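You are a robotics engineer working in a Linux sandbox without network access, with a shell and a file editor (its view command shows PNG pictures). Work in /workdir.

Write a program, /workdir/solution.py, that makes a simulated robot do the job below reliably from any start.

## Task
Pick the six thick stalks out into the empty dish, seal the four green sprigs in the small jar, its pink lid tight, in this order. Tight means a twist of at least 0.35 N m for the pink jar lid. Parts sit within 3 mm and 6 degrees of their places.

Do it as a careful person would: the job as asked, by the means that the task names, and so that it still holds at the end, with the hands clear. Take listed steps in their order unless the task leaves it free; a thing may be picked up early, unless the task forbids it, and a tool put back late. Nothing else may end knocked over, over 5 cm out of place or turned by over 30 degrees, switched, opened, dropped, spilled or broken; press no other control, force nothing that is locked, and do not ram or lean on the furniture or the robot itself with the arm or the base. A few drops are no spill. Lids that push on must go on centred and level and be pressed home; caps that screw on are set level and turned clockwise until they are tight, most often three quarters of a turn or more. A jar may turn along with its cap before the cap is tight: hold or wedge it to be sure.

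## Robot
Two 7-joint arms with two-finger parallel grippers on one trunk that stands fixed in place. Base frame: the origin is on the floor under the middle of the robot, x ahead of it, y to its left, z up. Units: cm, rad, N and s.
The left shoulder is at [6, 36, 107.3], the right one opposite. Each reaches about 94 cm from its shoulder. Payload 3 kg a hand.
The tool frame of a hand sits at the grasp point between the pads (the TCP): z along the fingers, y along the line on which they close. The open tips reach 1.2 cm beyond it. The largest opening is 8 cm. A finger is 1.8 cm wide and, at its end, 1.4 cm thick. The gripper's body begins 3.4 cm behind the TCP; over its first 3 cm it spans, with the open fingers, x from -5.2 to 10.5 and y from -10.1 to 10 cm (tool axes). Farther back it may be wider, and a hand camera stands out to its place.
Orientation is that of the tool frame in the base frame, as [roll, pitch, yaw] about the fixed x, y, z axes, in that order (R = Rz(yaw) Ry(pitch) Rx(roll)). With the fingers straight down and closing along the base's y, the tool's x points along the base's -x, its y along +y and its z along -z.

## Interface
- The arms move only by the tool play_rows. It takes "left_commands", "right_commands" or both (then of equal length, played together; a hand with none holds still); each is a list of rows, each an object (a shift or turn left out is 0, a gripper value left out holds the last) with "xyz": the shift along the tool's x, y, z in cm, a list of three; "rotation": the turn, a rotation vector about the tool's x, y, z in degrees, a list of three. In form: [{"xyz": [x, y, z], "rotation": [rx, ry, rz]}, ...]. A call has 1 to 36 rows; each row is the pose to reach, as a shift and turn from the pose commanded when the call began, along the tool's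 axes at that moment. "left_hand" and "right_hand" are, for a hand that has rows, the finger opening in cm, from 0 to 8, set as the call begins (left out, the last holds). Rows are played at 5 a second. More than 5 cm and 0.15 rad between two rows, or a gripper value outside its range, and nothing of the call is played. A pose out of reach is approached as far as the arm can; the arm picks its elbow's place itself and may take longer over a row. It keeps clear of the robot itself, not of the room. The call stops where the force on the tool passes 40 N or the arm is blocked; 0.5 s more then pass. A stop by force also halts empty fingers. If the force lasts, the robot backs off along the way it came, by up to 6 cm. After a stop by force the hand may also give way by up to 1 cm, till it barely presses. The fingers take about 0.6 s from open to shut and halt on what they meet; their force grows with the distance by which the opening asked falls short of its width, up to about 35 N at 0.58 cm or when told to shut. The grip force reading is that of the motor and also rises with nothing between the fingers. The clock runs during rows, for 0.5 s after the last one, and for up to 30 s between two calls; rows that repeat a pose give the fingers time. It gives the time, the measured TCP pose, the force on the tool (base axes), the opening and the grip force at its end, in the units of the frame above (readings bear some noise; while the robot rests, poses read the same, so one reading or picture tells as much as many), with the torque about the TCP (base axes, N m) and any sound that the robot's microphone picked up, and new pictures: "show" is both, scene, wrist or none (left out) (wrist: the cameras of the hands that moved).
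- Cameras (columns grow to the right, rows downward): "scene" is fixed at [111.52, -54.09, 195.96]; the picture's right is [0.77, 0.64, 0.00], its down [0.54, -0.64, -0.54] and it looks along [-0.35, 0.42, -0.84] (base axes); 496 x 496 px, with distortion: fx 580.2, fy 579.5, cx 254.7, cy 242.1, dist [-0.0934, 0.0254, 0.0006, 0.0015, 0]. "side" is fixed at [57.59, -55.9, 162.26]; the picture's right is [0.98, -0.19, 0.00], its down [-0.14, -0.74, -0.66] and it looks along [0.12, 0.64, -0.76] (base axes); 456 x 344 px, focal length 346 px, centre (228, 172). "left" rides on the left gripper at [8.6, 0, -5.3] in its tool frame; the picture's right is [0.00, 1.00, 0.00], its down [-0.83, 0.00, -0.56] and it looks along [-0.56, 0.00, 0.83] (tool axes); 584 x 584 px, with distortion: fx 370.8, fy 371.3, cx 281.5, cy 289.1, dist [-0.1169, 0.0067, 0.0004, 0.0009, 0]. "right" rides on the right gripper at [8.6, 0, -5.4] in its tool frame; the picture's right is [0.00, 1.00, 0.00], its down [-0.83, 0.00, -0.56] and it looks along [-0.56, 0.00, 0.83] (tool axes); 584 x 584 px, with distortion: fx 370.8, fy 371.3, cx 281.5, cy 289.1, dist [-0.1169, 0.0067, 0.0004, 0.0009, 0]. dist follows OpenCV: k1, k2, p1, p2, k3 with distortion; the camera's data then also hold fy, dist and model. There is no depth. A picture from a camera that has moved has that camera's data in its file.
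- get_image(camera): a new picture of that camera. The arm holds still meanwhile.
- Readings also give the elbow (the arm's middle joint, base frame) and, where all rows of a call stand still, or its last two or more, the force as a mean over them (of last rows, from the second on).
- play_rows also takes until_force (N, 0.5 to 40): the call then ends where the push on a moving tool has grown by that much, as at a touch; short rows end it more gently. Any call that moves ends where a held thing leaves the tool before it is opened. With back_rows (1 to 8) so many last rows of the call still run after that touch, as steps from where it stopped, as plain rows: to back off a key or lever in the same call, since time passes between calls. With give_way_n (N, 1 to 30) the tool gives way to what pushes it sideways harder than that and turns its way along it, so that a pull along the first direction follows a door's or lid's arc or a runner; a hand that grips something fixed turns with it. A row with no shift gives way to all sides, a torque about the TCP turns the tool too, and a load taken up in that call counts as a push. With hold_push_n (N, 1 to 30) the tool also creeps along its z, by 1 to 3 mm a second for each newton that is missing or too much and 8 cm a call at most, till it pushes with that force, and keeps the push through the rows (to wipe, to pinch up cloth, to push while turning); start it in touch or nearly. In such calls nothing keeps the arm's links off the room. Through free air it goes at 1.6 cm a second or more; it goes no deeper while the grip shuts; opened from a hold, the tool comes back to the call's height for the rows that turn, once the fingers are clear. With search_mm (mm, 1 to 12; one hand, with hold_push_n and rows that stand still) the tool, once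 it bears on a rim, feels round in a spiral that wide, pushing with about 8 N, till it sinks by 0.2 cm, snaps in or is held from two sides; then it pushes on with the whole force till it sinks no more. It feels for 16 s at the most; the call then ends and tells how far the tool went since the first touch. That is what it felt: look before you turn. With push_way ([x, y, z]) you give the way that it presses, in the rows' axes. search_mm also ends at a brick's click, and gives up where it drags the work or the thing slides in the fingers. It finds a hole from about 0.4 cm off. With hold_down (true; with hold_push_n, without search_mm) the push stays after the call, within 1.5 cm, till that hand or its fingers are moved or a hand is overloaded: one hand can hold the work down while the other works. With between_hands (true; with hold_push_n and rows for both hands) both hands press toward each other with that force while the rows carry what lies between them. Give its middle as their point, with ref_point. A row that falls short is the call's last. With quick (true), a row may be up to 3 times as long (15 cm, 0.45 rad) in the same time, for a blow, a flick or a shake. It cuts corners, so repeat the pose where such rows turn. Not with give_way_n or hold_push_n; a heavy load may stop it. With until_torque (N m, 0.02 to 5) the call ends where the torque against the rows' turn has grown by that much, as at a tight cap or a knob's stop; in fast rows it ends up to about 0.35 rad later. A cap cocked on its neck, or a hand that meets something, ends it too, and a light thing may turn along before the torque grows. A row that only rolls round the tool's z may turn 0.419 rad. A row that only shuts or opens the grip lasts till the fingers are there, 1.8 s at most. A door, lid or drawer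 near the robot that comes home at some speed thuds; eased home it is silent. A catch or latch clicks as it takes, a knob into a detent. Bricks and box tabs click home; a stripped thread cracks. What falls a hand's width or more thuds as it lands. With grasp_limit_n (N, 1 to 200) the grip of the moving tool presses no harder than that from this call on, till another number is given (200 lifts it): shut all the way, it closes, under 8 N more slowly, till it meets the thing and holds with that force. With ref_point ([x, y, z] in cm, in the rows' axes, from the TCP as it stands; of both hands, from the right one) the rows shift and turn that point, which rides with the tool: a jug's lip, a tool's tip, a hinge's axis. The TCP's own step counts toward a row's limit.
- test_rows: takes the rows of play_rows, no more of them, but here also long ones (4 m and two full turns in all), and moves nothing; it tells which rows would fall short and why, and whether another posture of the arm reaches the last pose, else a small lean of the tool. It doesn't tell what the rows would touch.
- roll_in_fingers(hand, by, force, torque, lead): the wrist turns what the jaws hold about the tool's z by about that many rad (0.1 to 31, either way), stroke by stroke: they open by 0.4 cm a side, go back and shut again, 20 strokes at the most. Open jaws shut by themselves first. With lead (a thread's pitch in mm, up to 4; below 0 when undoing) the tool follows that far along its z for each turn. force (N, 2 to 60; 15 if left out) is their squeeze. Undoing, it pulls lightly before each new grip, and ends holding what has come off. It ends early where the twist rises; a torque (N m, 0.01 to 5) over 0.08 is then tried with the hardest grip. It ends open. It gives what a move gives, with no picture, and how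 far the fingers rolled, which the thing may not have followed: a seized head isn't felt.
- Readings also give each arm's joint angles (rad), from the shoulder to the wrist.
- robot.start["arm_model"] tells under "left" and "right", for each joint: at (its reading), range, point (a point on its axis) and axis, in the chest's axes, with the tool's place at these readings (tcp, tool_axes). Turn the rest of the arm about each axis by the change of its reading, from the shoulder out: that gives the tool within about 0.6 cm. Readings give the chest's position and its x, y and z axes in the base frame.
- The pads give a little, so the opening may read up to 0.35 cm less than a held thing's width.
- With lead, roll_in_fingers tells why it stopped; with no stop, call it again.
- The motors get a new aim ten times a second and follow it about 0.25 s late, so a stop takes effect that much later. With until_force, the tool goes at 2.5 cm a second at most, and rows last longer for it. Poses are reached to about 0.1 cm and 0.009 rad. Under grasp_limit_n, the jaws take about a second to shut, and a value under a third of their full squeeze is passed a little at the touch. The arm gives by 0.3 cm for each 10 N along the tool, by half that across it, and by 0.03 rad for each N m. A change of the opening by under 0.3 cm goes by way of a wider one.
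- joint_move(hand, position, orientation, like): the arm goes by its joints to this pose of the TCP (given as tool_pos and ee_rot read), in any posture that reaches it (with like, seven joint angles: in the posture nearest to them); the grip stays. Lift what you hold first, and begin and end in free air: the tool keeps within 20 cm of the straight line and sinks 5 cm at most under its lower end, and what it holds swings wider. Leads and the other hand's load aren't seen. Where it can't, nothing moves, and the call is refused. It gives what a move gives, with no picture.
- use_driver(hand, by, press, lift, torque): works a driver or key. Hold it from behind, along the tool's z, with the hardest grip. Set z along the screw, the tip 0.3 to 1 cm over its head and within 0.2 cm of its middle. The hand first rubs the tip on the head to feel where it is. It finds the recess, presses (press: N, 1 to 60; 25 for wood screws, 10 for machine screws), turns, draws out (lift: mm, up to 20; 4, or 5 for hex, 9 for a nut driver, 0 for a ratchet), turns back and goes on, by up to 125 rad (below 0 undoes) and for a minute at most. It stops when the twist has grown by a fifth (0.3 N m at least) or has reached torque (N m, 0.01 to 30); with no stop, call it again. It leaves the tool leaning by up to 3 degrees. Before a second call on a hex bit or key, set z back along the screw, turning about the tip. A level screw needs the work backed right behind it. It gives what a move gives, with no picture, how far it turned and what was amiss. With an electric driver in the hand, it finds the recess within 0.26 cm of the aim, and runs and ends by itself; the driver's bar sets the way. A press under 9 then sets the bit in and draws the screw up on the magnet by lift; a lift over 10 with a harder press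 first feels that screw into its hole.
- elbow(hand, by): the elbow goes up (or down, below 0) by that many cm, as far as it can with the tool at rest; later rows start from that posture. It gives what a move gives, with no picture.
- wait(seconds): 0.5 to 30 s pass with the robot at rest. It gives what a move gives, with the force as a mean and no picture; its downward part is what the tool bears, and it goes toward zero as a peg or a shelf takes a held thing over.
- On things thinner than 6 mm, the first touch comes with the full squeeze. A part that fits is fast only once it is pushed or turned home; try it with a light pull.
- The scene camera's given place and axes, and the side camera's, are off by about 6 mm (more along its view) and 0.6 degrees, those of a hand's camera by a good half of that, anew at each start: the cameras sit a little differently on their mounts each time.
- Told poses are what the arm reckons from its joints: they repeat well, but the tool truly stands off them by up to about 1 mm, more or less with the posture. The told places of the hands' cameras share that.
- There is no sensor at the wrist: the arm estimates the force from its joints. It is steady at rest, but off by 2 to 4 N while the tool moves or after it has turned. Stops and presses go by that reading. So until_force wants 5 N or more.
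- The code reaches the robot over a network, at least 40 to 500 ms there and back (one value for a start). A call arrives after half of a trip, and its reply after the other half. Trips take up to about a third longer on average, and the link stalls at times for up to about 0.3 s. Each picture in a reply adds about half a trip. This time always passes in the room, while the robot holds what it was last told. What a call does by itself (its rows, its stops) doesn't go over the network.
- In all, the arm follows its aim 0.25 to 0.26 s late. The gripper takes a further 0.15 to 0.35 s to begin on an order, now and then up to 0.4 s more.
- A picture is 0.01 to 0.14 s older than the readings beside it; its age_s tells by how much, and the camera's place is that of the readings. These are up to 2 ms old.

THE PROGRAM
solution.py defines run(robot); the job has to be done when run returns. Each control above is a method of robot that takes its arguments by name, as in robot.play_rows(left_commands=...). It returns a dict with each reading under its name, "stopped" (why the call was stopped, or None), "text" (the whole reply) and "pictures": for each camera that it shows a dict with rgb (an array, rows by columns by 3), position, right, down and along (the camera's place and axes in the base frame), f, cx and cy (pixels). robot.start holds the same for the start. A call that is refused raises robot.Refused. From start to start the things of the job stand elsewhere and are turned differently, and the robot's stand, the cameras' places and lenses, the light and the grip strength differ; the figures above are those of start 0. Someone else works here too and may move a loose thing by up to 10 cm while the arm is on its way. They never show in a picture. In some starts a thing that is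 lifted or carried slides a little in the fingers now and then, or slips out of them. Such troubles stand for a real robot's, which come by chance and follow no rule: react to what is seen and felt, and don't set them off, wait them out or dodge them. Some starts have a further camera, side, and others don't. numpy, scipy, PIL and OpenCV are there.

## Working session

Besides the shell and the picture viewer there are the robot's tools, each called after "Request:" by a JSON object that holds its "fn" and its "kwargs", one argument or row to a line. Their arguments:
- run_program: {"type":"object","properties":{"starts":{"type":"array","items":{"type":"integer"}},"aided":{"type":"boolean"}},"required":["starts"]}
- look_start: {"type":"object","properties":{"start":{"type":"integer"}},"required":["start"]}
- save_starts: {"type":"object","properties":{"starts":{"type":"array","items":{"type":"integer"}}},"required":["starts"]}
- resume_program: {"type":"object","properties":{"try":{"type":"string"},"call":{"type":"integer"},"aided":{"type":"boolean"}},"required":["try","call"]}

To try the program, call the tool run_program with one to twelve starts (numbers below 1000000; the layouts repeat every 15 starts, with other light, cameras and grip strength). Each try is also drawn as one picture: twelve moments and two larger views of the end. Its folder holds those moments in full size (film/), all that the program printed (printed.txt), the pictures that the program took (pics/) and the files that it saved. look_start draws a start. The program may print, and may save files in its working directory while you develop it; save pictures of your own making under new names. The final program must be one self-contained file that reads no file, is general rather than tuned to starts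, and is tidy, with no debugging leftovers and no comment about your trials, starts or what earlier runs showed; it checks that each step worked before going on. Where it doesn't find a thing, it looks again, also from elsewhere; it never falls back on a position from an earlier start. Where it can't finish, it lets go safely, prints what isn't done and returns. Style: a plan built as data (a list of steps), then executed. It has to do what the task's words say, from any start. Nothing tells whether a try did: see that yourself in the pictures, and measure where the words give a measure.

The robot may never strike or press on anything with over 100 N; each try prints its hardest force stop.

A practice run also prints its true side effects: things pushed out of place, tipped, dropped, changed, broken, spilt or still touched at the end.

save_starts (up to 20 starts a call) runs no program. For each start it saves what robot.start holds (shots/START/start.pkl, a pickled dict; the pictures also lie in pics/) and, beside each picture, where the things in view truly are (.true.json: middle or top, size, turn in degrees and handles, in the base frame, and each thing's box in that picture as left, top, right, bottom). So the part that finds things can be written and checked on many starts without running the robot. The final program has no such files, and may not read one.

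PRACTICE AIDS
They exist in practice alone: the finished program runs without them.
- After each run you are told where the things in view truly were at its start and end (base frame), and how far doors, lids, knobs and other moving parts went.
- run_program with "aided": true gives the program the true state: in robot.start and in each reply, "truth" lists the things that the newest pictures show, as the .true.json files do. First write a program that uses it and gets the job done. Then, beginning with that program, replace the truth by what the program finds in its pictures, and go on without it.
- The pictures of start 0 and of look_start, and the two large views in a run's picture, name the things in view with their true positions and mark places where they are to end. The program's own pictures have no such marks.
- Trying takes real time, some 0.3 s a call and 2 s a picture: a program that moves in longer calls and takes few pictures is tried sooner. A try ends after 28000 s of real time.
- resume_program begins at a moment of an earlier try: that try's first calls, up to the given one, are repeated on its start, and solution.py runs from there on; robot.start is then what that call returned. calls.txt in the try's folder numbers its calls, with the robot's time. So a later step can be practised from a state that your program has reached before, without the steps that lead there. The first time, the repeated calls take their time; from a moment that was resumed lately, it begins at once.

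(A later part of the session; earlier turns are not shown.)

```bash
        """The pose in which the camera sees the target past the fingers, looking toward yaw and off the vertical."""
        aim = 23 * DEG
        yaw = self.yaw_for(target, self.twist(target, yaw))
        for lean in np.arange(0, 40, 3) * DEG:
            axes = attitude(yaw, heading(yaw) * (oblique - aim) + heading(self.azimuth(target)) * lean)
            place = target - axes @ (self.eye + distance * np.array([-np.sin(aim), 0, np.cos(aim)]))
            if self.slack(place, axes) > 1.5:
                break
        return place - at_height(heading(self.azimuth(place)), 0) * max(1.5 - self.slack(place, axes), 0), axes
EOF
cat > src/f_grasp.py <<'EOF'


# ---------------------------------------------------------------- planning grasps

@dataclass
class Bench:
    """What is known to be on the table."""
    tray: Pan
    dish: Pan = None
    jar: np.ndarray = None
    lid: np.ndarray = None
    clutter: tuple = None
    pieces: list = field(default_factory=list)

    @property
    def table(self):
        return self.tray.table

    @property
    def pans(self):
        return [pan for pan in (self.tray, self.dish) if pan]

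    def tops(self, xy, without=None):
        """The height of what stands at these places; zero where nothing does."""
        grid, clutter = self.clutter
        layers = [clutter[grid.cells(xy)]] + [pan.walls(xy) for pan in self.pans if pan is not without]
        for centre, radius, height in ((self.jar, JAR_RADIUS + 0.3, JAR_HEIGHT + 0.3), (self.lid, LID_RADIUS, LID_HEIGHT)):
            if centre is not None and centre is not without:
                layers.append((norm(xy - centre) < radius) * (self.table + height))
        layers += [(piece.distance(xy) < piece.width / 2) * (piece.floor + piece.width)
                   for piece in self.pieces if piece is not without and piece.score > 0.5]
        return np.max(layers, 0)


def wire(corners, spacing):
    """Points along the closed line through the corners."""
    corners = np.array(corners, float)
    return np.concatenate([np.linspace(a, b, int(norm(b - a) / spacing) + 1, endpoint=False)
                           for a, b in zip(corners, np.roll(corners, -1, 0))])


def gripper_points(opening):
    profile = [(0.92, 0, 1.2), (0.92, 1.4, 1.2), (0.95, 1.4, -0.3), (1.1, 2.45, -2.5), (1.1, 2.65, -3.4), (1.1, 0, -3.4)]
    fingers = [wire([(face * x, side * (opening / 2 + y), z) for x, y, z in profile], 0.6)
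               for face in (-1, 1) for side in (-1, 1)]
    body = [wire([(back, -half, z), (front, -half, z), (front, half, z), (back, half, z)], 0.3 * -z - 0.3)
            for back, front, half, z in BODY_SECTIONS]
    return np.concatenate(fingers + body)


def carried(points, places, axes):
    """Points given in tool axes, for each pose of the tool."""
    return np.float32(places[:, None] + points @ axes.swapaxes(1, 2))


class Obstacles:
    """The tops of all that stands around a place, widened by each of the margins."""

    MARGINS = [(0.2, 0.03, np.inf), (0.4, 0.08, 1.0), (0.8, 0.08, 0.4), (1.6, 0.8, 0.2)]

    def __init__(self, bench, centre, without=None, half=17):
        self.grid, self.table, self.layers = Grid(centre, half, 0.1), bench.table, []
        tops = np.float32(bench.tops(self.grid.xy, without))
        for beside, above, cost in self.MARGINS:
            disc = np.uint8(norm(Grid((0, 0), beside, self.grid.cell).xy) < beside + 0.03)
            self.layers.append((cv2.dilate(tops, disc) + above, cost))

    def cost(self, places, axes, opening, load=None):
        """For each pose of the tool, how tight it is; infinite where the gripper or the load's points collide."""
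        own = gripper_points(opening)
        points = carried(own, places, axes)
        total = np.where((points[:, own[:, 2] < -3, 2] < self.table + 1).any(1), np.inf, 0.0)
        if load is not None:
            points = np.concatenate([points, np.broadcast_to(load, (len(points), *load.shape[-2:]))], 1)
        cells = self.grid.cells(points)
        for tops, cost in self.layers:
            total[(points[..., 2] < tops[cells]).any(1)] += cost
        return total


@dataclass
class Grasp:
    """A pose of the tool; load holds points along the piece's axis, in tool axes, once it is held."""
    arm: Arm
    place: np.ndarray
    axes: np.ndarray
    opening: float
    cost: float
    load: np.ndarray = None


def best_pose(arms, places, axes, opening, cost):
    totals = np.array([cost + arm.strain(places, axes) for arm in arms])
    which, k = np.unravel_index(totals.argmin(), totals.shape)
    return Grasp(arms[which], places[k], axes[k], opening, totals[which, k])


def tilted(yaws, pitches, rolls):
    """Tool axes for all combinations of these angles in degrees, with the pitch and the roll of each."""
    angles = np.array(list(itertools.product(-np.asarray(yaws), pitches, rolls)))
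    return FINGERS_DOWN @ Rotation.from_euler("ZYX", angles, degrees=True).as_matrix(), angles[:, 1], angles[:, 2]


def bites(piece):
    """Ways to take a piece: (shift along it, shift across it, skew of the fingers in degrees, opening, cost)."""
    stalk = piece.kind == "stalk"
    for skew, shift, play in itertools.product(range(-60, 61, 15), np.arange(-3, 4) * 0.8 if stalk else (-0.5, 0, 0.5),
                                               (0.3, 0.5)):
        angle = abs(skew) * DEG
        if stalk:
            opening = (STALK_WIDTH + 2 * play) / np.cos(angle) + 1.9 * np.tan(angle)
        else:
            opening = SPRIG_WIDTH + 3 * play + (SPRIG_LENGTH - SPRIG_WIDTH) * np.sin(angle)
        yield shift, 0.0, skew, opening, 2 * angle ** 2 + abs(shift) * (0.1 if stalk else 1.0) + 0.25 * (play < 0.5)
    for aside in (0.0, -0.3, 0.3, -0.55, 0.55):
        yield 0.0, aside, 90, min(8, piece.length + 1.1), (2.6 if stalk else 1.5) + 2 * abs(aside)


def plan_grasp(bench, piece, arms, handicap):
    """The best grasp of a piece, with the tips on the floor. Its cost is infinite if there is none."""
    stalk, obstacles, found = piece.kind == "stalk", Obstacles(bench, piece.centre, piece), []
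    pad = np.array(list(itertools.product(np.linspace(-0.9, 0.9, 19), [0], np.linspace(-0.6, 1.2, 19))))
    for shift, aside, skew, opening, cost in bites(piece):
        swivel = skew % 90 and skew * stalk
        steepest = 19 if skew == 90 and stalk else 550 / max(abs(swivel), 1)
        axes, pitch, roll = tilted(piece.yaw / DEG + skew + np.array([0, 180]),
                                   [p for p in range(-30, 31, 6) if abs(p) < steepest],
                                   np.arange(-2, 3) * (3.5 if stalk and skew < 90 else 1 if stalk else 8))
        pads = pad @ axes.swapaxes(1, 2)
        biting = abs(pads[..., 2] - pads[..., 2].min(1, keepdims=True) - 0.4 * piece.width) < 0.12
        spot = piece.centre + shift * heading(piece.yaw)
        middle = spot + aside * heading(piece.yaw + np.pi / 2) * ramp(abs(pitch), 18, 6)[:, None]
        places = at_height(middle - (pads[..., :2] * biting[..., None]).sum(1) / biting.sum(1)[:, None],
                           piece.floor - (gripper_points(opening) @ axes[:, 2].T).min(0))
        spine = np.linspace(-0.5, 0.5, 7)[:, None] * (piece.length - piece.width) - shift
        load = at_height(spot + spine * heading(piece.yaw + swivel * DEG), piece.floor + piece.width / 2)
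        sole = np.array(list(itertools.product((-1.1, 0, 1.1), np.linspace(-1, 1, 14) * (opening / 2 + 1.4), [1.2])))
        raised = (opening + 2.8) * np.sin(abs(roll) * DEG) / piece.width
        cost = (cost + 0.7 * (pitch / min(steepest, 24)) ** 2 + np.where(raised < 1.05, 1.5 * raised ** 2, np.inf)
                + 3 * piece.litter(carried(sole, places, axes)).mean(1)
                + obstacles.cost(places + 0.05 * UP, axes, opening, load if swivel else None))
        for arm in arms:
            grasp = best_pose([arm], places, axes, opening, cost + handicap(arm))
            found.append(replace(grasp, load=(load - grasp.place) @ grasp.axes))
            found[-1].dbg = "%s sh%.1f/%.1f sk%d lean%s w%.1f c%.1f" % (arm.side[0], shift, aside, skew, np.round(grasp.axes[2, :2] / DEG), opening, grasp.cost) #DBG
    return min(found, key=lambda grasp: grasp.cost)


def plan_upright(bench, place, opening, arms, without, yaws=range(0, 360, 6)):
    """The best pose with the fingers straight down at this place."""
    axes = tilted(yaws, [0], [0])[0]
    places = np.tile(place, (len(axes), 1))
    return best_pose(arms, places, axes, opening, Obstacles(bench, place, without).cost(places, axes, opening))


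def plan_laying(bench, pan, grasp, crowding):
    """The best pose for letting a held piece go just over a pan's floor; crowding gives the cost of its places."""
    arm, opening = grasp.arm, min(8, grasp.arm.width + 0.9)
    spots = Grid(pan.centre, np.divide(pan.size[:2], 2) - 4, 1.5, pan.yaw).xy.reshape(-1, 2)
    axes, pitch, roll = tilted(pan.yaw / DEG + np.arange(0, 360, 22.5), range(-24, 25, 8), range(-12, 13, 6))
    load = grasp.load @ axes.swapaxes(1, 2)
    lowest = np.minimum((gripper_points(opening) @ axes[:, 2].T).min(0), load[..., 2].min(1) - 0.3)
    places = at_height(spots[:, None] - load[:, 3, :2], pan.table + PAN_FLOOR + 0.6 - lowest).reshape(-1, 3)
    cost = np.tile(0.6 * (load[..., 2].max(1) - lowest) + (pitch / 40) ** 2 + (roll / 20) ** 2, len(spots))
    axes = np.tile(axes, (len(spots), 1, 1))
    load = carried(grasp.load, places, axes)
    inside = -pan.outside(load).max(1) - PAN_WALL
    cost = cost + crowding(load) + np.where(inside > 0.6, ramp(inside, 2, 0.6), np.inf)
    few = np.argsort(cost + arm.strain(places, axes))[:2500]
    tight = Obstacles(bench, pan.centre, half=26).cost(places[few], axes[few], opening)
    return best_pose([arm], places[few], axes[few], opening, cost[few] + tight)
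EOF
cat > src/g_job.py <<'EOF'


# ---------------------------------------------------------------- the job

# Views of the bench: (beyond the tray's middle, to its left, distance, turn of the hand, slant), angles in degrees.
SURVEY = ([(-8, left, 30, 0, 12) for left in (-30, -10, 10, 30)] + [(22, left, 32, 0, 28) for left in (30, 16, 2, -14)]
          + [(0, left, 20, 80, 15) for left in (-7, 7)] + [(13, left, 33, 165, -6) for left in (30, 10, -10, -30)]
          + [(0, left, 20, 165, 8) for left in (-7, 7)])
WIDER_SURVEY = [(beyond, left, 32, spin, 8) for left in (-44, 48) for beyond, spin in ((-6, 0), (8, 150))]


class Job:
    """The robot's arms, what they have seen of the bench, and the steps of the job."""

    def __init__(self, robot):
        self.robot = robot
        self.arms = [Arm(robot, side) for side in ("left", "right")]
        self.out = list(self.arms)
        self.bench, self.homes, self.surveys = None, {}, 0
        self.laid, self.misses = [], []

    # ---- getting about

    @property
    def ceiling(self):
        return self.bench.table + TRAVEL_HEIGHT

    def nearest(self, xy):
        return min(self.arms, key=lambda arm: norm(xy[:2] - arm.shoulder[:2]))

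    def use(self, *arms):
        """Park whichever arm is not wanted over the bench."""
        for arm in self.out:
            if arm not in arms:
                azimuth = arm.azimuth(self.bench.tray.centre) + arm.outward * 50 * DEG
                place = at_height(arm.shoulder[:2] + 35 * heading(azimuth), self.bench.table + 42)
                arm.travel(place, attitude(azimuth), self.ceiling + 12)
        self.out = list(arms)

    def go(self, arm, place, axes, **options):
        self.use(arm)
        arm.travel(at_height(place, max(place[2], self.ceiling)), axes, self.ceiling, **options)

    def look(self, arm, target, distance, yaw, oblique, **options):
        self.go(arm, *arm.viewpoint(target, distance, yaw, oblique * DEG), **options)
        return arm.picture()

    def look_round(self, arm, target, distance, count=3):
        return [self.look(arm, target, distance, arm.yaw_for(target, twist), 14)
                for twist in np.linspace(-1, 1, count) * (count - 1) / count * np.pi]

    # ---- finding things

    def find_tray(self):
        """Look the bench over from high up, which also gives the table's height."""
        views = [View(self.robot.start["pictures"][arm.side], arm.camera, arm.measured(), arm.width) for arm in self.arms]
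        for stations in ([(42, 20), (61, -23)], [(50, 60), (70, 0)], [(65, 35), (45, -10)]):
            for arm in self.arms:
                for reach, azimuth in stations + [(35, 20)]:
                    way = heading(arm.outward * azimuth * DEG)
                    place = arm.shoulder + at_height(reach * way, 13)
                    arm.travel(place, attitude(bearing(way), -10 * DEG * way), place[2], opening=8)
                    views += [arm.picture()] if reach > 35 else []
            table = table_height(calibrate(views))
            tray = table and find_pan(views, TRAY_SIZE, table, Grid((55, 0), (55, 95), 0.3))
            if tray:
                away = bearing(tray.centre)
                self.bench = Bench(replace(tray, yaw=away + wrap(tray.yaw - away, np.pi)))
                return
        raise Failed("the tray is not in sight")

    def survey(self):
        """Look at the whole bench from near and find everything anew. Each repeat looks wider and from elsewhere."""
        bench, again = self.bench, self.surveys
        self.surveys += 1
        stations = [(bench.tray.centre + np.dot((beyond, left), bench.tray.axes) + min(again, 3) * heading(2.4 * again),
                     *rest) for beyond, left, *rest in SURVEY + WIDER_SURVEY * (again > 0)]
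        views = []
        for arm in sorted(self.arms, key=lambda arm: arm not in self.out):
            for xy, distance, spin, oblique in stations:
                if self.nearest(xy) is arm:
                    yaw = arm.azimuth(xy) - arm.outward * spin * DEG + 0.4 * np.sin(2.4 * again)
                    views.append(self.look(arm, at_height(xy, bench.table), distance, yaw, oblique, opening=8))
        if not again:
            self.tune_cameras(views)
        area = bench.tray.centre + 2 * bench.tray.axes[0], (21, 54), bench.tray.yaw
        coarse, medium, fine = (Grid(area[0], area[1], cell, area[2]) for cell in (0.3, 0.12, 0.08))
        tray = find_pan(views, TRAY_SIZE, bench.table, coarse)
        dish = tray and find_pan(views, DISH_SIZE, bench.table, coarse, tray)
        jar, score = find_mouth(views, medium, bench.table + JAR_HEIGHT, JAR_MOUTH)
        say("survey", again, "table", bench.table, "tray", tray and (tray.centre, tray.score), "dish", dish and (dish.centre, dish.score), "jar", jar, score) #DBG
        if not dish or score < 0.3:
            raise Failed("the tray, the dish or the jar is not in sight")
        bench.tray = replace(tray, yaw=bench.tray.yaw + wrap(tray.yaw - bench.tray.yaw, np.pi))
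        bench.dish, bench.jar = dish, jar
        bench.lid = find_lid(views, bench.pans, medium, LID_HEIGHT)
        bench.pieces = [stalk for stalk in find_stalks(views, bench.pans, fine) if dish.outside(stalk.centre) > -2]
        bench.pieces += find_sprigs(views, bench.pans, medium, jar)
        say(" ".join(describe(p) for p in bench.pieces)) #DBG
        bench.clutter = self.map_clutter(views)
        self.homes.setdefault("jar", jar)

    def tune_cameras(self, views):
        """Refine the cameras' mounts and the table's height, and take the bare table as grey."""
        tray = self.bench.tray
        tray.table = table_height(calibrate(views)) or tray.table
        around = Grid(tray.centre, (16, 30), 0.5, tray.yaw).xy
        around = at_height(around[tray.outside(around) > 3], tray.table)[None]
        for arm in self.arms:
            samples = [view.sample(around, view.chroma()) for view in views if view.camera is arm.camera]
            if any(ok.any() for _, ok in samples):
                arm.camera.cast = arm.camera.cast + np.median(np.concatenate([chroma[ok] for chroma, ok in samples]), 0)

    def map_clutter(self, views):
        """The tops of the things that are no part of the job. The open glass jar shows by its mouth alone."""
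        bench = self.bench
        tray = bench.tray
        grid = Grid(tray.centre + 10 * tray.axes[0], (26, 56), 0.4, tray.yaw)
        known = [(grid.xy - tray.centre) @ tray.axes[0] < -TRAY_SIZE[0] / 2]
        known += [pan.outside(grid.xy) < 1.5 for pan in bench.pans]
        known += [norm(grid.xy - centre) < 4 for centre in (bench.jar, bench.lid) if centre is not None]
        known += [piece.distance(grid.xy) < piece.width / 2 + 1 for piece in bench.pieces if piece.score > 0.5]
        tops = find_clutter(views, bench.table, grid) * ~np.any(known, 0)
        behind = Grid(tray.centre + 25 * tray.axes[0], (9, 40), 0.12, tray.yaw)
        glass, score = find_mouth(views, behind, bench.table + BIG_JAR_HEIGHT, BIG_JAR_MOUTH)
        say("big jar", glass, score) #DBG
        if score > 0.3:
            tops[norm(grid.xy - glass) < BIG_JAR_RADIUS + 0.6] = bench.table + BIG_JAR_HEIGHT + 0.5
        return grid, tops

    def locate_dish(self, arm):
        """Find the dish again. Returns how far it is from where it was."""
        bench, dish = self.bench, self.bench.dish
        target = at_height(dish.centre, dish.top)
        found, score = fit_pan([self.look(arm, target, 25, yaw_and_lean(arm.axes)[0], 12)], dish)
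        say("dish", found.centre, score) #DBG
        if score < 0.45:
            found = find_pan(self.look_round(arm, target, 36), DISH_SIZE, bench.table, Grid(target, 30, 0.3), bench.tray)
        if not found:
            raise Failed("the dish is not in sight")
        bench.dish = found
        return norm(found.centre - dish.centre)

    def locate_jar(self, arm, count=1):
        """Find the open jar again. Returns how far it is from where it was."""
        bench, was, top = self.bench, self.bench.jar, self.bench.table + JAR_HEIGHT
        for _ in range(3):
            mouth = at_height(bench.jar, top)
            views = self.look_round(arm, mouth, 15, count) if count > 1 else [
                self.look(arm, mouth, 15, yaw_and_lean(arm.axes)[0], 20)]
            found, score = find_mouth(views, Grid(mouth, 5, 0.04), top, JAR_MOUTH)
            say("jar", found, score, error("sample jar", found)) #DBG
            if score > 0.14 and norm(found - bench.jar) < 0.7:
                bench.jar = found
                return norm(found - was)
            bench.jar = find_mouth(self.look_round(arm, mouth, 26, 4), Grid(mouth, 16, 0.1), top, JAR_MOUTH)[0]
        bench.jar = was
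        raise Failed("the jar is not in sight")

    def sight_piece(self, piece, views):
        """The piece as these views show it, near where it is thought to lie."""
        bench, grid = self.bench, Grid(piece.centre, 7, 0.06, piece.yaw)
        if piece.kind == "stalk":
            found = [stalk for stalk in find_stalks(views, bench.pans, grid)
                     if stalk.score > 0.5 or abs(wrap(stalk.yaw - piece.yaw, np.pi)) < 0.3]
        else:
            found = find_sprigs(views, bench.pans, grid, bench.jar)
        found = [other for other in found if piece.distance(other.centre) < 1.0 and other.score > 0.3 * piece.score]
        note_sighting(piece, views) #DBG
        if not found:
            raise Failed(f"no {piece.kind} lies there")
        say("  sight", describe(found[0])) #DBG
        return found[0]

    def inspect(self, piece):
        """Look at a piece from close by, and at the vessels that stand near it."""
        bench, arm = self.bench, self.nearest(piece.centre)
        if norm(piece.centre - bench.jar) < 16:
            self.locate_jar(arm)
        views = self.look_round(arm, at_height(piece.centre, piece.floor), 19, 2 if piece.score > 0.7 else 3)
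        for name in ("tray", "dish"):
            pan = getattr(bench, name)
            if abs(pan.outside(piece.centre)) < 6:
                pan, score = fit_pan(views, pan, 0.15)
                say("  ", name, pan.centre, pan.yaw / DEG, score) #DBG
                if score < 0.35:
                    raise Failed(f"the {name} has moved")
                setattr(bench, name, pan)
        return self.sight_piece(piece, views), views

    # ---- making room

    def slide(self, name, shift):
        """Slide the tray or the dish along one of its axes, with the open fingers against the inside of its rim."""
        pan, way = getattr(self.bench, name), shift / norm(shift)
        start = at_height(pan.centre + way * (abs(pan.axes @ way) @ pan.size[:2] / 2 - PAN_FLANGE - 2.15), pan.top + 0.55)
        end = start + at_height(way + shift, 0)
        axes, pitch, _ = tilted(bearing(way) / DEG + np.array([0, 180]), range(-24, 25, 6), [0])
        ends = end - 1.2 * (axes[..., 2] + UP)
        pose = best_pose(self.arms, ends, axes, 5, abs(pitch) / 10 + Obstacles(self.bench, end, pan).cost(ends, axes, 5))
        say("slide", name, shift, pose.cost) #DBG
        if pose.cost == np.inf:
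            raise Failed(f"the {name} cannot be slid")
        self.go(pose.arm, pose.place + start - end, pose.axes, opening=pose.opening)
        pose.arm.lower(pose.place + start - end)
        pose.arm.follow([(pose.place, pose.axes), (pose.place - at_height(0.6 * way, 0), pose.axes)], step=0.3)
        setattr(self.bench, name, replace(pan, centre=pan.centre + shift))
        for piece in self.bench.pieces + self.laid:
            if pan.outside(piece.centre) < -2:
                piece.centre = piece.centre + shift

    def slides_away(self, name, piece):
        """The shifts, none among them, that take a pan away from a piece beside it without meeting anything."""
        pan, shifts = getattr(self.bench, name), [np.zeros(2)]
        if -2 < pan.outside(piece.centre) < 5:
            way = max(np.vstack([pan.axes, -pan.axes]), key=lambda way: pan.outside(piece.centre - way))
            rim, normals = pan.outline()
            for length in (1.2, 2.2, 3.2):
                if self.bench.tops(rim[normals @ way > 0.3] + (length + 0.3) * way, pan).max() > pan.table + 2.6:
                    break
                shifts.append(length * way)
        return shifts

    def make_room(self, piece, cost, handicap):
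        """Slide a pan or set the jar aside if that gives a better grasp. Returns whether it did."""
        bench, options = self.bench, [(cost, np.zeros(2), np.zeros(2), False)]
        for tray, dish, jar in itertools.product(self.slides_away("tray", piece), self.slides_away("dish", piece),
                                                 {False, norm(piece.centre - bench.jar) < 14}):
            bother = 1.5 * jar + sum(0.5 * shift.any() + 0.1 * norm(shift) for shift in (tray, dish))
            if 0 < bother < min(option[0] for option in options):
                changed = replace(bench, tray=replace(bench.tray, centre=bench.tray.centre + tray),
                                  dish=replace(bench.dish, centre=bench.dish.centre + dish), jar=None if jar else bench.jar)
                options.append((bother + plan_grasp(changed, piece, self.arms, handicap).cost, tray, dish, jar))
        best, tray, dish, jar = min(options, key=lambda option: option[0])
        if jar:
            self.move_jar(self.spot_for_jar(piece.centre))
        for name, shift in (("tray", tray), ("dish", dish)):
            if shift.any():
                self.homes.setdefault(name, getattr(bench, name).centre)
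                self.slide(name, shift)
        return best < cost

    def slide_back(self):
        for name in self.homes.keys() & {"tray", "dish"}:
            for axis in getattr(self.bench, name).axes:
                length = (self.homes[name] - getattr(self.bench, name).centre) @ axis
                if abs(length) > 0.8:
                    self.slide(name, axis * np.clip(length, -3.5, 3.5))
            del self.homes[name]

    def spot_for_jar(self, avoid):
        """A free place beside the tray, near the jar but well away from avoid and from the other pieces."""
        bench, arm = self.bench, self.nearest(self.bench.jar)
        grid = Grid(bench.tray.centre, (20, 54), 0.5, bench.tray.yaw)
        room = ndimage.distance_transform_edt(bench.tops(grid.xy, bench.jar) == 0) * grid.cell
        beyond = (grid.xy - grid.centre) @ grid.axes[0]
        merit = (np.minimum(room, 10) + np.minimum(norm(grid.xy - avoid), 14) - 0.15 * norm(grid.xy - bench.jar)
                 - 0.5 * np.maximum(-beyond - 2, 0))
        merit[(room < 4.5) | (beyond < -7) | (arm.slack(at_height(grid.xy, bench.table), FINGERS_DOWN) < 2)] = -np.inf
        if merit.max() == -np.inf:
            raise Failed("there is no free place for the jar")
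        return grid.xy.reshape(-1, 2)[merit.argmax()]

    def move_jar(self, spot):
        """Carry the open jar, upright, to the spot."""
        bench, arm = self.bench, self.nearest(self.bench.jar)
        height = bench.table + JAR_HEIGHT - 2.4
        self.locate_jar(arm)
        pose = plan_upright(bench, at_height(bench.jar, height), 8, [arm], bench.jar)
        say("move jar", bench.jar, spot, pose.cost) #DBG
        self.take_round(pose, 2 * JAR_RADIUS, 20)
        self.stand(plan_upright(bench, at_height(spot, height), 8, [arm], bench.jar), height)
        bench.jar = spot

    def take_round(self, pose, diameter, force):
        if pose.cost == np.inf:
            raise Failed("there is no room for the hand")
        self.go(pose.arm, pose.place, pose.axes, opening=pose.opening)
        pose.arm.lower(pose.place)
        if abs(pose.arm.grip(force) - diameter) > 0.5:
            raise Failed("the fingers did not close on it")

    def stand(self, pose, height):
        """Stand the held jar on the table, carrying it just high enough; height is that of the tool once it stands."""
        arm, bench = pose.arm, self.bench
        way = np.linspace(arm.place[:2], pose.place[:2], 40)[:, None] + 4 * heading(np.arange(12) * np.pi / 6)
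        clearance = max(bench.tops(way, bench.jar).max() - bench.table, 2) + 1.5
        arm.travel(at_height(pose.place, height + clearance), pose.axes, height + clearance, step=2)
        level = arm.feel_down(at_height(pose.place, height), 1.0)
        say("stand", level) #DBG
        arm.release(8)
        arm.move(at_height(arm.place, self.ceiling), step=2)

    # ---- stalks and sprigs

    def pick(self, piece, goal):
        """Take a piece, by choice with the arm that reaches the goal. Returns the grasp."""
        def handicap(arm):
            return 0.8 * ramp(norm(goal - arm.shoulder[:2]), 78, 92)

        piece, views = self.inspect(piece)
        grasp = plan_grasp(self.bench, piece, self.arms, handicap)
        say("  plan", grasp.dbg) #DBG
        if grasp.cost > 2 and self.make_room(piece, grasp.cost, handicap):
            piece, views = self.inspect(piece)
            grasp = plan_grasp(self.bench, piece, self.arms, handicap)
            say("  plan", grasp.dbg) #DBG
        if grasp.cost == np.inf:
            raise Failed(f"there is no room for the hand at a {piece.kind}")
        arm = grasp.arm
        self.go(arm, grasp.place, grasp.axes, opening=grasp.opening)
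        arm.lower(grasp.place + UP * (4 + piece.width))
        seen = self.sight_piece(piece, views + [arm.picture()] * 6)
        across = heading(piece.yaw + np.pi / 2)
        shift = across * ((seen.centre - piece.centre) @ across) if piece.kind == "stalk" else seen.centre - piece.centre
        level = arm.feel_down(grasp.place + at_height(np.clip(shift, -0.3, 0.3), 0), piece.width + 0.6)
        say("  touch", level) #DBG
        arm.move(at_height(arm.place, grasp.place[2] + (level or 0) + 0.07))
        width = arm.grip(10)
        say("  width", width) #DBG
        if not (-0.15 < width - piece.width < 0.2 or piece.kind == "sprig" and 1.5 < width < 3.4 or 6 < width < 7.6):
            raise Failed(f"the fingers did not close on a {piece.kind} alone")
        arm.move(arm.place + UP * 5, step=1)
        arm.picture() #DBG
        return grasp

    def lay(self, grasp, pan, crowding):
        """Put the held piece down in a pan. Returns the points along it, or None if the arm does not reach."""
        pose = plan_laying(self.bench, pan, grasp, crowding)
        say("  lay", pose.place, np.round(pose.axes[2, :2] / DEG), pose.cost) #DBG
        if pose.cost == np.inf:
            return None
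        self.go(pose.arm, pose.place, pose.axes)
        pose.arm.lower(pose.place)
        pose.arm.release(pose.opening)
        return pose.place + grasp.load @ pose.axes.T

    def hand_over(self, piece, grasp):
        """Put the held piece down on a bare part of the tray that both arms reach."""
        bench, arm = self.bench, grasp.arm
        grid = Grid(bench.tray.centre, 17, 0.2)
        views = self.look_round(arm, at_height(grid.centre, bench.table), 27, 2)
        leaves = blur(fuse((view.sample(points, view.tint("tan") + view.tint("green"))[0], weight)
                           for view, points, weight in sightings(views, bench.pans, grid, 0.4))[0], 5)

        def crowding(load):
            slack = np.min([each.slack(load[:, 3], FINGERS_DOWN) for each in self.arms], 0)
            return 4 * leaves[grid.cells(load)].mean(1) + 0.3 * np.maximum(2 - slack, 0) + ramp(
                bench.tray.outside(load[:, 3]), -7, -5)

        load = self.lay(grasp, bench.tray, crowding)
        if load is None:
            raise Failed("the tray is out of reach")
        bench.pieces.append(replace(piece, centre=load[3, :2], yaw=bearing(load[6] - load[0]), score=1.0,
                                    floor=bench.table + PAN_FLOOR))

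    def into_dish(self, piece, grasp):
        """Lay a held stalk in the dish, apart from the others. Returns whether the arm reaches that far."""
        def crowding(load):
            return sum(2 * ramp(stalk.distance(load).min(1), 2.0, 0.6) for stalk in self.laid)

        self.locate_dish(grasp.arm)
        load = self.lay(grasp, self.bench.dish, crowding)
        if load is None:
            return False
        if self.locate_dish(grasp.arm) > 1.5:
            raise Failed("the dish has moved")
        self.laid.append(replace(piece, centre=load[3, :2], yaw=bearing(load[6] - load[0])))
        return True

    def into_jar(self, piece, grasp):
        """Let a held sprig go in the jar's mouth. Returns whether the arm reaches that far."""
        bench, arm = self.bench, grasp.arm
        axes, pitch, roll = tilted(range(0, 360, 15), range(-24, 25, 6), [0])
        lowest = (gripper_points(arm.width + 1) @ axes[:, 2].T).min(0)
        places = at_height(bench.jar - (axes @ grasp.load[3])[:, :2], bench.table + JAR_HEIGHT + 0.35 - lowest)
        swing = abs(arm.twist(places, yaw_and_lean(axes)[0]) - arm.twist(arm.place, yaw_and_lean(arm.axes)[0]))
        pose = best_pose([arm], places, axes, arm.width + 1, abs(pitch) / 10 + 0.1 * swing)
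        if pose.cost > 4:
            return False
        offset = pose.place - at_height(bench.jar, 0)
        self.go(arm, pose.place, pose.axes)
        self.locate_jar(arm)
        self.go(arm, at_height(bench.jar, 0) + offset, pose.axes)
        arm.lower(at_height(bench.jar, 0) + offset)
        arm.release(pose.opening)
        if self.locate_jar(arm) > 0.7:
            raise Failed("the jar has moved")
        return True

    def gather(self, kind, count, vessel):
        """Bring so many pieces of a kind into the vessel."""
        bench, done, fresh = self.bench, 0, True
        deliver = self.into_dish if vessel == "dish" else self.into_jar

        def promise(piece):
            return piece.score * 0.6 ** sum(piece.distance(xy) < 0.6 for xy in self.misses)

        for _ in range(3 * count + 6):
            piece = max((p for p in bench.pieces if p.kind == kind), key=promise, default=None)
            try:
                self.slide_back()
                if done == count:
                    return
                if piece is None or promise(piece) < 0.3 and not fresh:
                    self.survey()
                    fresh = True
                    continue
                say("PIECE", done, describe(piece)) #DBG
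                bench.pieces.remove(piece)
                grasp = self.pick(piece, bench.dish.centre if vessel == "dish" else bench.jar)
                if deliver(piece, grasp):
                    done += 1
                else:
                    self.hand_over(piece, grasp)
            except Failed as why:
                say("SETBACK", why) #DBG
                self.misses += [piece.centre] if piece else []
                self.let_go()
                fresh = False
        raise Failed(f"only {done} of the {count} {kind}s are in the {vessel}")

    def let_go(self):
        for arm in self.out:
            arm.release(arm.width + 0.8)
            arm.move(at_height(arm.place, max(arm.place[2], self.ceiling)), step=2)

    # ---- the lid

    def cap_jar(self):
        """Set the lid on the jar and run it down its thread."""
        bench, arm = self.bench, self.nearest(self.bench.jar)
        views = self.look_round(arm, at_height(bench.lid, bench.table), 21, 2)
        bench.lid = find_lid(views, bench.pans, Grid(bench.lid, 14, 0.15), LID_HEIGHT)
        say(error("pink jar lid", bench.lid)) #DBG
        self.locate_jar(arm)
        place = at_height(bench.lid, bench.table + LID_GRIP)
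        if plan_upright(bench, place, 7, [arm], bench.lid).cost > 1.5:
            self.move_jar(self.spot_for_jar(bench.lid))
        self.locate_jar(arm, 3)
        self.take_round(plan_upright(bench, place, 7, [arm], bench.lid), 2 * LID_RADIUS, 200)
        bench.lid = None
        arm.picture() #DBG
        place = at_height(bench.jar, bench.table + LID_RESTING + LID_GRIP)
        self.go(arm, place, attitude(arm.yaw_for(place, np.pi)))
        arm.picture() #DBG
        level = arm.feel_down(place, 1.6)
        say("lid on", level, arm.read("ft_force")) #DBG
        if level is None or level > 0.4:
            raise Failed("the lid did not go onto the neck")
        self.screw(arm, 280 * DEG, hold_push_n=6)
        self.regrip(arm)
        self.screw(arm, 90 * DEG, hold_push_n=6)
        arm.picture() #DBG

    def screw(self, arm, angle, **options):
        arm.follow([(arm.place - UP * LID_LEAD * part / (2 * np.pi), turn(-UP * part) @ arm.axes)
                    for part in np.linspace(0, angle, int(angle) + 2)[1:]], **options)
        say("screwed", arm.measured()[0], arm.read("ft_force"), arm.read("moment"), arm.width) #DBG

    def regrip(self, arm):
        arm.release(7.4)
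        place = arm.measured()[0]
        arm.place = place
        arm.travel(place, attitude(arm.yaw_for(place, np.pi)), place[2])
        arm.grip(200)

    def tighten(self, twist):
        """Lift the jar by its lid, hold it with the other hand and turn the lid up to this twist in N m."""
        bench, arm = self.bench, self.nearest(self.bench.jar)
        helper, = (other for other in self.arms if other is not arm)
        for share in np.linspace(0, 1, 11):
            meeting = at_height(bench.tray.centre + share * (bench.dish.centre - bench.tray.centre) - 3 * bench.tray.axes[0],
                                bench.table + 19)
            way = heading(helper.azimuth(meeting))
            sideways = attitude(bearing(way), way * np.pi / 2)
            if helper.slack(meeting, sideways) > 8:
                break
        top = meeting + 5 * UP
        arm.travel(top, attitude(arm.yaw_for(top, 100 * DEG)), top[2], step=2.5)
        waiting = meeting - at_height(9 * way, 0)
        self.out = list(self.arms)
        helper.follow([(waiting - at_height(8 * way, -6), sideways), (waiting, sideways)], opening=8)
        helper.place, helper.axes = helper.measured()
        helper.move(meeting, sideways, step=1)
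        say("helper", helper.measured()[0] - meeting, helper.read("joint angles")) #DBG
        if abs(helper.grip(200) - 2 * JAR_RADIUS) > 0.5:
            raise Failed("the jar did not come along with its lid")
        rest = helper.read("moment")[2]
        for _ in range(45):
            self.screw(arm, 5 * DEG)
            felt = abs(arm.reply[f"{helper.side}_moment"][2] - rest)
            say("twist", felt, arm.reply[f"{helper.side}_ft_force"]) #DBG
            if felt > twist:
                break
        helper.release(8)
        helper.follow([(waiting, sideways), (waiting - at_height(8 * way, -6), sideways)], step=2)
        self.use(arm)
        height = bench.table + LID_SEATED + LID_GRIP
        self.stand(plan_upright(bench, at_height(self.homes["jar"], height), 8, [arm], bench.jar), height)
        bench.jar = self.homes["jar"]
        views = self.look_round(arm, at_height(bench.jar, height), 16, 2)
        if find_lid(views, bench.pans, Grid(bench.jar, 6, 0.15), LID_SEATED + LID_HEIGHT) is None:
            raise Failed("the closed jar is not in sight")


PLAN = [
    ("find the tray", Job.find_tray, {}),
    ("find the things on the bench", Job.survey, {}),
    ("pick the six stalks into the dish", Job.gather, {"kind": "stalk", "count": 6, "vessel": "dish"}),
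    ("put the four sprigs into the jar", Job.gather, {"kind": "sprig", "count": 4, "vessel": "jar"}),
    ("screw the lid onto the jar", Job.cap_jar, {}),
    ("tighten the lid", Job.tighten, {"twist": 0.7}),
    ("take the hands away", Job.use, {}),
]


def run(robot):
    job = Job(robot)
    for number, (_, step, arguments) in enumerate(PLAN):
        try:
            step(job, **arguments)
        except (Failed, robot.Refused) as why:
            print(f"Stopped: {why}. Not done: {'; '.join(name for name, _, _ in PLAN[number:])}.")
            job.let_go()
            return
    print("Done.")
EOF
cat > dbg.py <<'EOF'

import pickle, time, sys, traceback
np.set_printoptions(precision=2, suppress=True, linewidth=200)
LOG = dict(pics=[], sight=[]); TRUTH = {}; CLOCK = [0]; VIEWS = {}; SEEN = set()
def say(*a): print("%4d" % CLOCK[0], *[("%.2f" % x if isinstance(x, (float, np.floating)) else x) for x in a])
def key_of(t): return t["name"]
def note_truth(r):
    for t in r.get("truth") or []:
        ts = TRUTH.setdefault(t["name"], [])
        ts[:] = [o for o in ts if t["name"] in ("thick stalk", "green sprig") and norm(np.subtract(o["centre"], t["centre"])) > 1.5] + [t]
def note_reply(arm):
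    r = arm.reply; CLOCK[0] = r["clock"]
    st = r["stopped"]
    if st and "as much as was asked" not in st: say("STOP", arm.side, st, arm.place, arm.width)
    for l in r["text"].split("\n"):
        if any(w in l for w in ("reach", "sound", "heard", "thud", "crack")): say("TEXT", arm.side, l[:200], sys._getframe(3).f_code.co_name, sys._getframe(4).f_code.co_name)
def note_picture(arm, r):
    note_truth(r); f = sys._getframe(2); tags = []
    while f and f.f_code.co_name != "run": tags.append(f.f_code.co_name); f = f.f_back
    p = r["pictures"][arm.side]; VIEWS[tuple(p["position"])] = len(LOG["pics"])
    LOG["pics"].append(dict(tags=tags, cam=arm.side, pic={k: v for k, v in p.items() if k != "rgb"}, pose=arm.measured(), width=arm.width, truth=r.get("truth"), known=pickle.loads(pickle.dumps(TRUTH)), clock=CLOCK[0], surveys=JOB[0].surveys,
        pans=JOB[0].bench and [(p.centre, p.yaw, p.size, p.table) for p in JOB[0].bench.pans], jar=JOB[0].bench and JOB[0].bench.jar))
def note_sighting(piece, views):
    LOG["sight"].append(dict(piece=(piece.kind, piece.centre, piece.yaw, piece.floor, piece.score, piece.length), views=[VIEWS[tuple(v.told_place)] for v in views]))
def error(name, xy):
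    return xy is not None and name in TRUTH and "err %s" % (xy - TRUTH[name][-1]["centre"][:2])
def describe(p):
    s = "%s%.2f@%.1f,%.1f" % (p.kind[:2], p.score, *p.centre)
    ts = TRUTH.get("thick stalk" if p.kind == "stalk" else "green sprig")
    if ts:
        t = min(ts, key=lambda t: norm(p.centre - t["centre"][:2])); y = t["yaw"] * DEG; d = p.centre - t["centre"][:2]
        s += "(%.1f,%.2f,%d)" % (d @ heading(y), d @ heading(y + np.pi / 2), wrap(p.yaw - y, np.pi) / DEG) if norm(d) < 3.5 else "(none)"
    return s
JOB = []
_init = Job.__init__
def _new(self, robot): _init(self, robot); JOB.append(self)
Job.__init__ = _new
_run = run
def run(robot):
    import io, contextlib
    note_truth(robot.start); t0 = time.time(); out = io.StringIO()
    with contextlib.redirect_stdout(out):
        try: _run(robot)
        except Exception: traceback.print_exc(file=out)
    LOG["cams"] = {a.side: (a.camera.mount, a.camera.cast) for a in JOB[0].arms}
    pickle.dump(LOG, open("meta.pkl", "wb")); text = out.getvalue(); open("log.txt", "w").write(text)
    lines = text.strip().split("\n")
    print("\n".join([l[:110] for l in lines[:-1] if "SETBACK" in l][:8] + lines[-1:]), "| real %ds cpu %ds pics %d" % (time.time() - t0, time.process_time(), len(LOG["pics"])))
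EOF
cat > build.sh <<'EOF'
#!/bin/sh
# ./build.sh        -> debug build;  ./build.sh final -> clean build
cd /workdir
if [ "$1" = final ]; then cat src/*.py | grep -v '#DBG$' > solution.py; else cat src/*.py dbg.py > solution.py; fi
python -m py_compile solution.py && wc -l solution.py
EOF
chmod +x build.sh; ./build.sh; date
```

```text
/dev/vda        252G  2.1G   80G   3% /
1469 solution.py
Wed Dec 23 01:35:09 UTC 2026
```

Request:
{"fn": "run_program", "kwargs": {
  "starts": [5],
  "aided": true
}}

```text
start 5: the program ran to its end; ended at 743 s after 278 calls; force stops 0; side effects: none; picture: runs/014_start5/film.png
truly, at the start (base frame, cm): empty steel dish middle [69.0, -22.3, 77.5], turned 97.0 degrees; thick stalk middle [79.4, 28.3, 76.3], turned -100.0 degrees; thick stalk middle [65.1, 26.2, 76.3], turned -161.0 degrees; thick stalk middle [71.0, -3.0, 76.6], turned 40.0 degrees; thick stalk middle [62.6, 0.9, 76.6], turned -107.0 degrees; thick stalk middle [70.5, 3.2, 76.6], turned 18.0 degrees; thick stalk middle [54.6, 12.8, 76.3], turned -107.0 degrees; sample jar middle [81.6, 37.7, 80.4], turned -6.0 degrees; green sprig middle [71.9, 26.4, 76.9], turned -142.0 degrees; green sprig middle [83.9, 13.1, 76.9], turned 171.0 degrees; green sprig middle [58.2, 26.7, 76.9], turned 69.0 degrees; green sprig middle [82.8, 1.7, 76.9], turned 94.0 degrees; pink jar lid middle [64.2, 33.9, 76.8], turned -97.0 degrees; picking tray middle [67.5, 6.0, 78.2], turned 0.0 degrees; batch card middle [88.5, -25.0, 76.1], turned -87.0 degrees
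truly, at the end (base frame, cm): empty steel dish middle [69.1, -22.2, 77.5], turned 97.0 degrees; thick stalk middle [67.6, -21.0, 76.6], turned -38.0 degrees; thick stalk middle [72.0, -17.9, 76.6], turned -167.0 degrees; thick stalk middle [72.7, -24.0, 76.6], turned 7.0 degrees; thick stalk middle [73.5, -21.6, 76.6], turned 165.0 degrees; thick stalk middle [64.7, -24.1, 76.6], turned 142.0 degrees; thick stalk middle [64.5, -21.3, 76.6], turned 142.0 degrees; sample jar middle [83.1, 41.9, 80.4], turned -6.0 degrees; green sprig middle [84.5, 42.0, 77.3], turned -77.0 degrees; green sprig middle [82.6, 40.6, 77.6], turned 154.0 degrees; green sprig middle [82.5, 43.3, 77.9], turned -160.0 degrees; green sprig middle [82.8, 1.7, 76.9], turned 94.0 degrees; pink jar lid middle [64.2, 33.9, 76.8], turned -97.0 degrees; picking tray middle [67.7, 6.0, 78.2], turned 0.0 degrees; open packing jar middle [92.5, 18.5, 81.2], turned -75.0 degrees; tea scoop middle [94.5, 0.0, 77.7], turned -8.0 degrees
truly, parts that move: syrup pump slides from 0 (shut) to 13 (open) mm: -0 at the start, -0 to -0 on the way, -0 at the end; scale tare button slides from 0 (shut) to 2 (open) mm: -0 at the start, -0 to -0 on the way, -0 at the end; scale power button slides from 0 (shut) to 2 (open) mm: -0 at the start, -0 to -0 on the way, -0 at the end
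Stopped: row 1 steps farther than a row can; nothing moved. Not done: put the four sprigs into the jar; screw the lid onto the jar; tighten the lid; take the hands away. | real 1295s cpu 40s pics 85
```

```bash
cd /workdir; cat runs/014_start5/log.txt | cut -c1-420
```

```text
  86 survey 0 table 75.98 tray (array([67.43,  5.99]), np.float64(0.8093293402327811)) dish (array([ 68.89, -22.2 ]), np.float64(0.8238051635582536)) jar [81.54 37.69] 0.64
  86 lid [64.2  33.89] 0.66
  86 st0.94@79.4,28.4(-0.1,-0.02,1) st0.93@54.4,12.7(0.1,-0.13,-3) st0.92@65.1,26.3(-0.0,-0.12,0) st0.87@70.9,-2.9(-0.1,0.15,0) st0.81@70.2,3.2(-0.3,0.12,-2) st0.47@62.3,0.2(0.7,-0.11,0) st0.12@72.9,4.4(2.7,0.44,18) sp0.88@72.0,26.5(-0.1,-0.02,4) sp0.88@83.9,13.2(0.0,-0.05,0) sp0.88@58.3,26.7(0.0,-0.09,3) sp0.86@82.6,1.6(-0.1,0.23,1)
  86 big jar [92.6  18.38] 0.45
  86 PIECE 0 st0.94@79.4,28.4(-0.1,-0.02,1)
 113 jar [81.66 37.73] 0.36 err [0.06 0.03]
 126   sight st0.96@79.4,28.3(-0.0,-0.02,-1)
 126   plan l sh1.6/0.0 sk0 lean[-6. -7.] w1.6 c2.9
 130 jar [81.7  37.73] 0.38 err [0.1  0.03]
 130 move jar [81.7  37.73] [83.06 41.93] 0.00
 151 stand -0.04
 156 jar [83.1  41.85] 0.33 err [ 0.   -0.05]
 168   sight st0.97@79.4,28.3(-0.0,-0.02,-1)
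 168   plan l sh-2.4/0.0 sk0 lean[6. 0.] w1.6 c1.5
 179   sight st0.97@79.5,28.4(-0.1,0.04,-1)
 186   touch 0.02
 190   width 0.53
 197 dish [ 69.16 -22.31] 0.84
 197   lay [ 65.52 -19.43  78.22] [ 8. -0.] 1.16
 217 dish [ 69.08 -22.21] 0.86
 217 PIECE 1 st0.93@54.4,12.7(0.1,-0.13,-3)
 227    tray [67.57  6.01] -0.04 0.85
 227   sight st0.90@54.5,12.8(0.0,-0.07,-3)
 227   plan l sh-2.4/0.0 sk0 lean[18.  7.] w1.1 c4.2
 227 slide tray [ 3.2 -0. ] 0.31
 255    tray [70.74  5.97] 0.14 0.84
 255   sight st0.90@54.5,12.8(0.0,0.03,0)
 255   plan l sh-0.8/0.0 sk0 lean[0. 0.] w1.6 c0.7
 269   sight st0.79@54.4,12.7(0.1,-0.09,2)
 276   touch 0.03
 280   width 0.59
 286 dish [ 69.07 -22.26] 0.82
 286   lay [ 63.7  -20.74  78.42] [8. 0.] 1.75
 301 dish [ 69.1  -22.22] 0.86
 301 slide tray [-3.17 -0.01] 0.02
 318 PIECE 2 st0.92@65.1,26.3(-0.0,-0.12,0)
 330    tray [67.73  5.95] 0.38 0.84
 330   sight st0.93@65.0,26.2(0.0,-0.06,0)
 330   plan l sh0.0/0.0 sk0 lean[0. 0.] w1.6 c0.7
 341   sight st0.89@65.2,26.2(-0.1,0.01,0)
 349   touch 0.05
 353   width 0.55
 359 dish [ 69.15 -22.31] 0.84
 359   lay [ 70.06 -18.99  78.93] [-16.  -6.] 2.18
 373 dish [ 69.12 -22.32] 0.84
 373 PIECE 3 st0.87@70.9,-2.9(-0.2,0.39,0)
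 390   sight st0.86@70.8,-3.3(-0.5,0.21,0)
 390   plan r sh-1.6/0.0 sk0 lean[0. 0.] w1.6 c1.1
 401   sight st0.84@70.9,-3.2(-0.3,0.21,0)
 408   touch -0.01
 412   width 0.53
 417 dish [ 68.96 -22.17] 0.84
 417   lay [ 70.69 -24.99  78.1 ] [0. 0.] 0.38
 431 dish [ 68.97 -22.21] 0.81
 431 PIECE 4 st0.81@70.2,3.2(-0.5,0.17,-2)
 447   sight st0.89@70.6,3.2(-0.1,0.03,-2)
 447   plan r sh-2.4/0.0 sk0 lean[0. 0.] w1.6 c1.0
 463   sight st0.80@70.5,3.2(-0.2,0.09,-2)
 470   touch -0.02
 475   width 0.55
 480 dish [ 68.98 -22.22] 0.85
 480   lay [ 66.56 -25.72  78.1 ] [0. 0.] 0.43
 496 dish [ 68.92 -22.19] 0.86
 496 PIECE 5 st0.47@62.3,0.2(0.7,-0.20,0)
 520    tray [67.78  6.02] -0.02 0.78
 520   sight st0.77@62.6,0.9(-0.1,-0.13,0)
 520   plan r sh-0.8/0.0 sk0 lean[0. 0.] w1.6 c1.1
 535   sight st0.76@62.6,1.1(-0.3,-0.19,0)
 542   touch 0.15
 546   width 0.53
 551 dish [ 69.   -22.11] 0.87
 551   lay [ 72.7  -21.38  78.1 ] [0. 0.] 1.43
 566 dish [ 69.12 -22.14] 0.88
 566 PIECE 0 sp0.88@72.0,26.5(-0.1,-0.02,4)
 583    tray [67.68  5.93] 0.35 0.78
 583   sight sp0.90@72.0,26.5(-0.1,-0.04,-2)
 583   plan l sh0.0/0.0 sk15 lean[0. 0.] w3.7 c0.4
 594   sight sp0.91@71.9,26.5(-0.1,-0.09,1)
 603   touch 0.06
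 608   width 1.91
 615 jar [83.06 41.97] 0.15 err [-0.04  0.07]
 623 jar [83.06 41.97] 0.16 err [-0.04  0.07]
 623 PIECE 1 sp0.88@83.9,13.2(0.0,-0.05,0)
 632 TEXT left left hand out of reach, approached as far as the arm can: row 19 (row 19: joint 1 at its end (1 is at the shoulder); short by 0.2 cm and 0.122 rad) go look
 632    tray [67.59  5.94] -0.08 0.82
 632   sight sp0.89@83.9,13.2(-0.0,-0.06,-3)
 632   plan l sh0.0/0.0 sk15 lean[-12.   0.] w3.7 c0.5
 639   sight sp0.91@84.1,13.1(-0.2,-0.02,3)
 649 TEXT left left hand out of reach, approached as far as the arm can: row 29 (row 29: joint 1, 2 at its end (1 is at the shoulder); short by 0.3 cm and 0.0 rad) feel_down pick
 649   touch 0.06
 654   width 1.89
 661 jar [83.22 41.89] 0.35 err [ 0.12 -0.01]
 670 jar [83.22 41.89] 0.37 err [ 0.12 -0.01]
 670 PIECE 2 sp0.88@58.3,26.7(0.0,-0.09,3)
 683    tray [67.72  5.99] -0.15 0.86
 683   sight sp0.92@58.2,26.8(0.1,0.00,-3)
 683   plan l sh0.0/0.0 sk0 lean[0. 0.] w3.4 c0.2
 694   sight sp0.91@58.2,26.7(-0.0,0.03,0)
 703   touch 0.05
 708   width 1.91
 715 jar [83.06 41.97] 0.15 err [-0.04  0.07]
 724 jar [83.06 41.97] 0.17 err [-0.04  0.07]
 724 PIECE 3 sp0.86@82.6,1.6(-0.1,0.23,1)
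 728 TEXT left left hand out of reach, approached as far as the arm can: row 10 (row 10: joint 1 at its end (1 is at the shoulder); short by 4.0 cm and 0.105 rad) go look
 729 TEXT left left hand out of reach, approached as far as the arm can: row 2 (row 2: joint 1 at its end (1 is at the shoulder); short by 0.2 cm and 0.052 rad) go look
 729    tray [67.57  5.87] 0.03 0.85
 729   sight sp0.93@82.8,1.6(-0.1,-0.03,-5)
 729   plan l sh0.0/0.0 sk90 lean[-12.  -8.] w4.2 c2.8
 733 TEXT left left hand out of reach, approached as far as the arm can: row 2 (row 2: joint 1 at its end (1 is at the shoulder); short by 0.4 cm and 0.087 rad) go pick
 734 TEXT left left hand out of reach, approached as far as the arm can: row 1 (row 1: joint 1 at its end (1 is at the shoulder); short by 0.4 cm and 0.0 rad) lower pick
 734   sight sp0.93@82.8,1.6(-0.1,-0.01,-5)
 736 TEXT left left hand out of reach, approached as far as the arm can: row 1 (row 1: joint 1 at its end (1 is at the shoulder); short by 0.4 cm and 0.0 rad) lower feel_down
 738 TEXT left left hand out of reach, approached as far as the arm can: row 7 (row 7: joint 1 at its end (1 is at the shoulder); short by 0.3 cm and 0.0 rad) feel_down pick
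 739 TEXT left left hand out of reach, approached as far as the arm can: row 1 (row 1: joint 1 at its end (1 is at the shoulder); short by 3.2 cm and 0.0 rad) feel_down pick
Stopped: row 1 steps farther than a row can; nothing moved. Not done: put the four sprigs into the jar; screw the lid onto the jar; tighten the lid; take the hands away.
```

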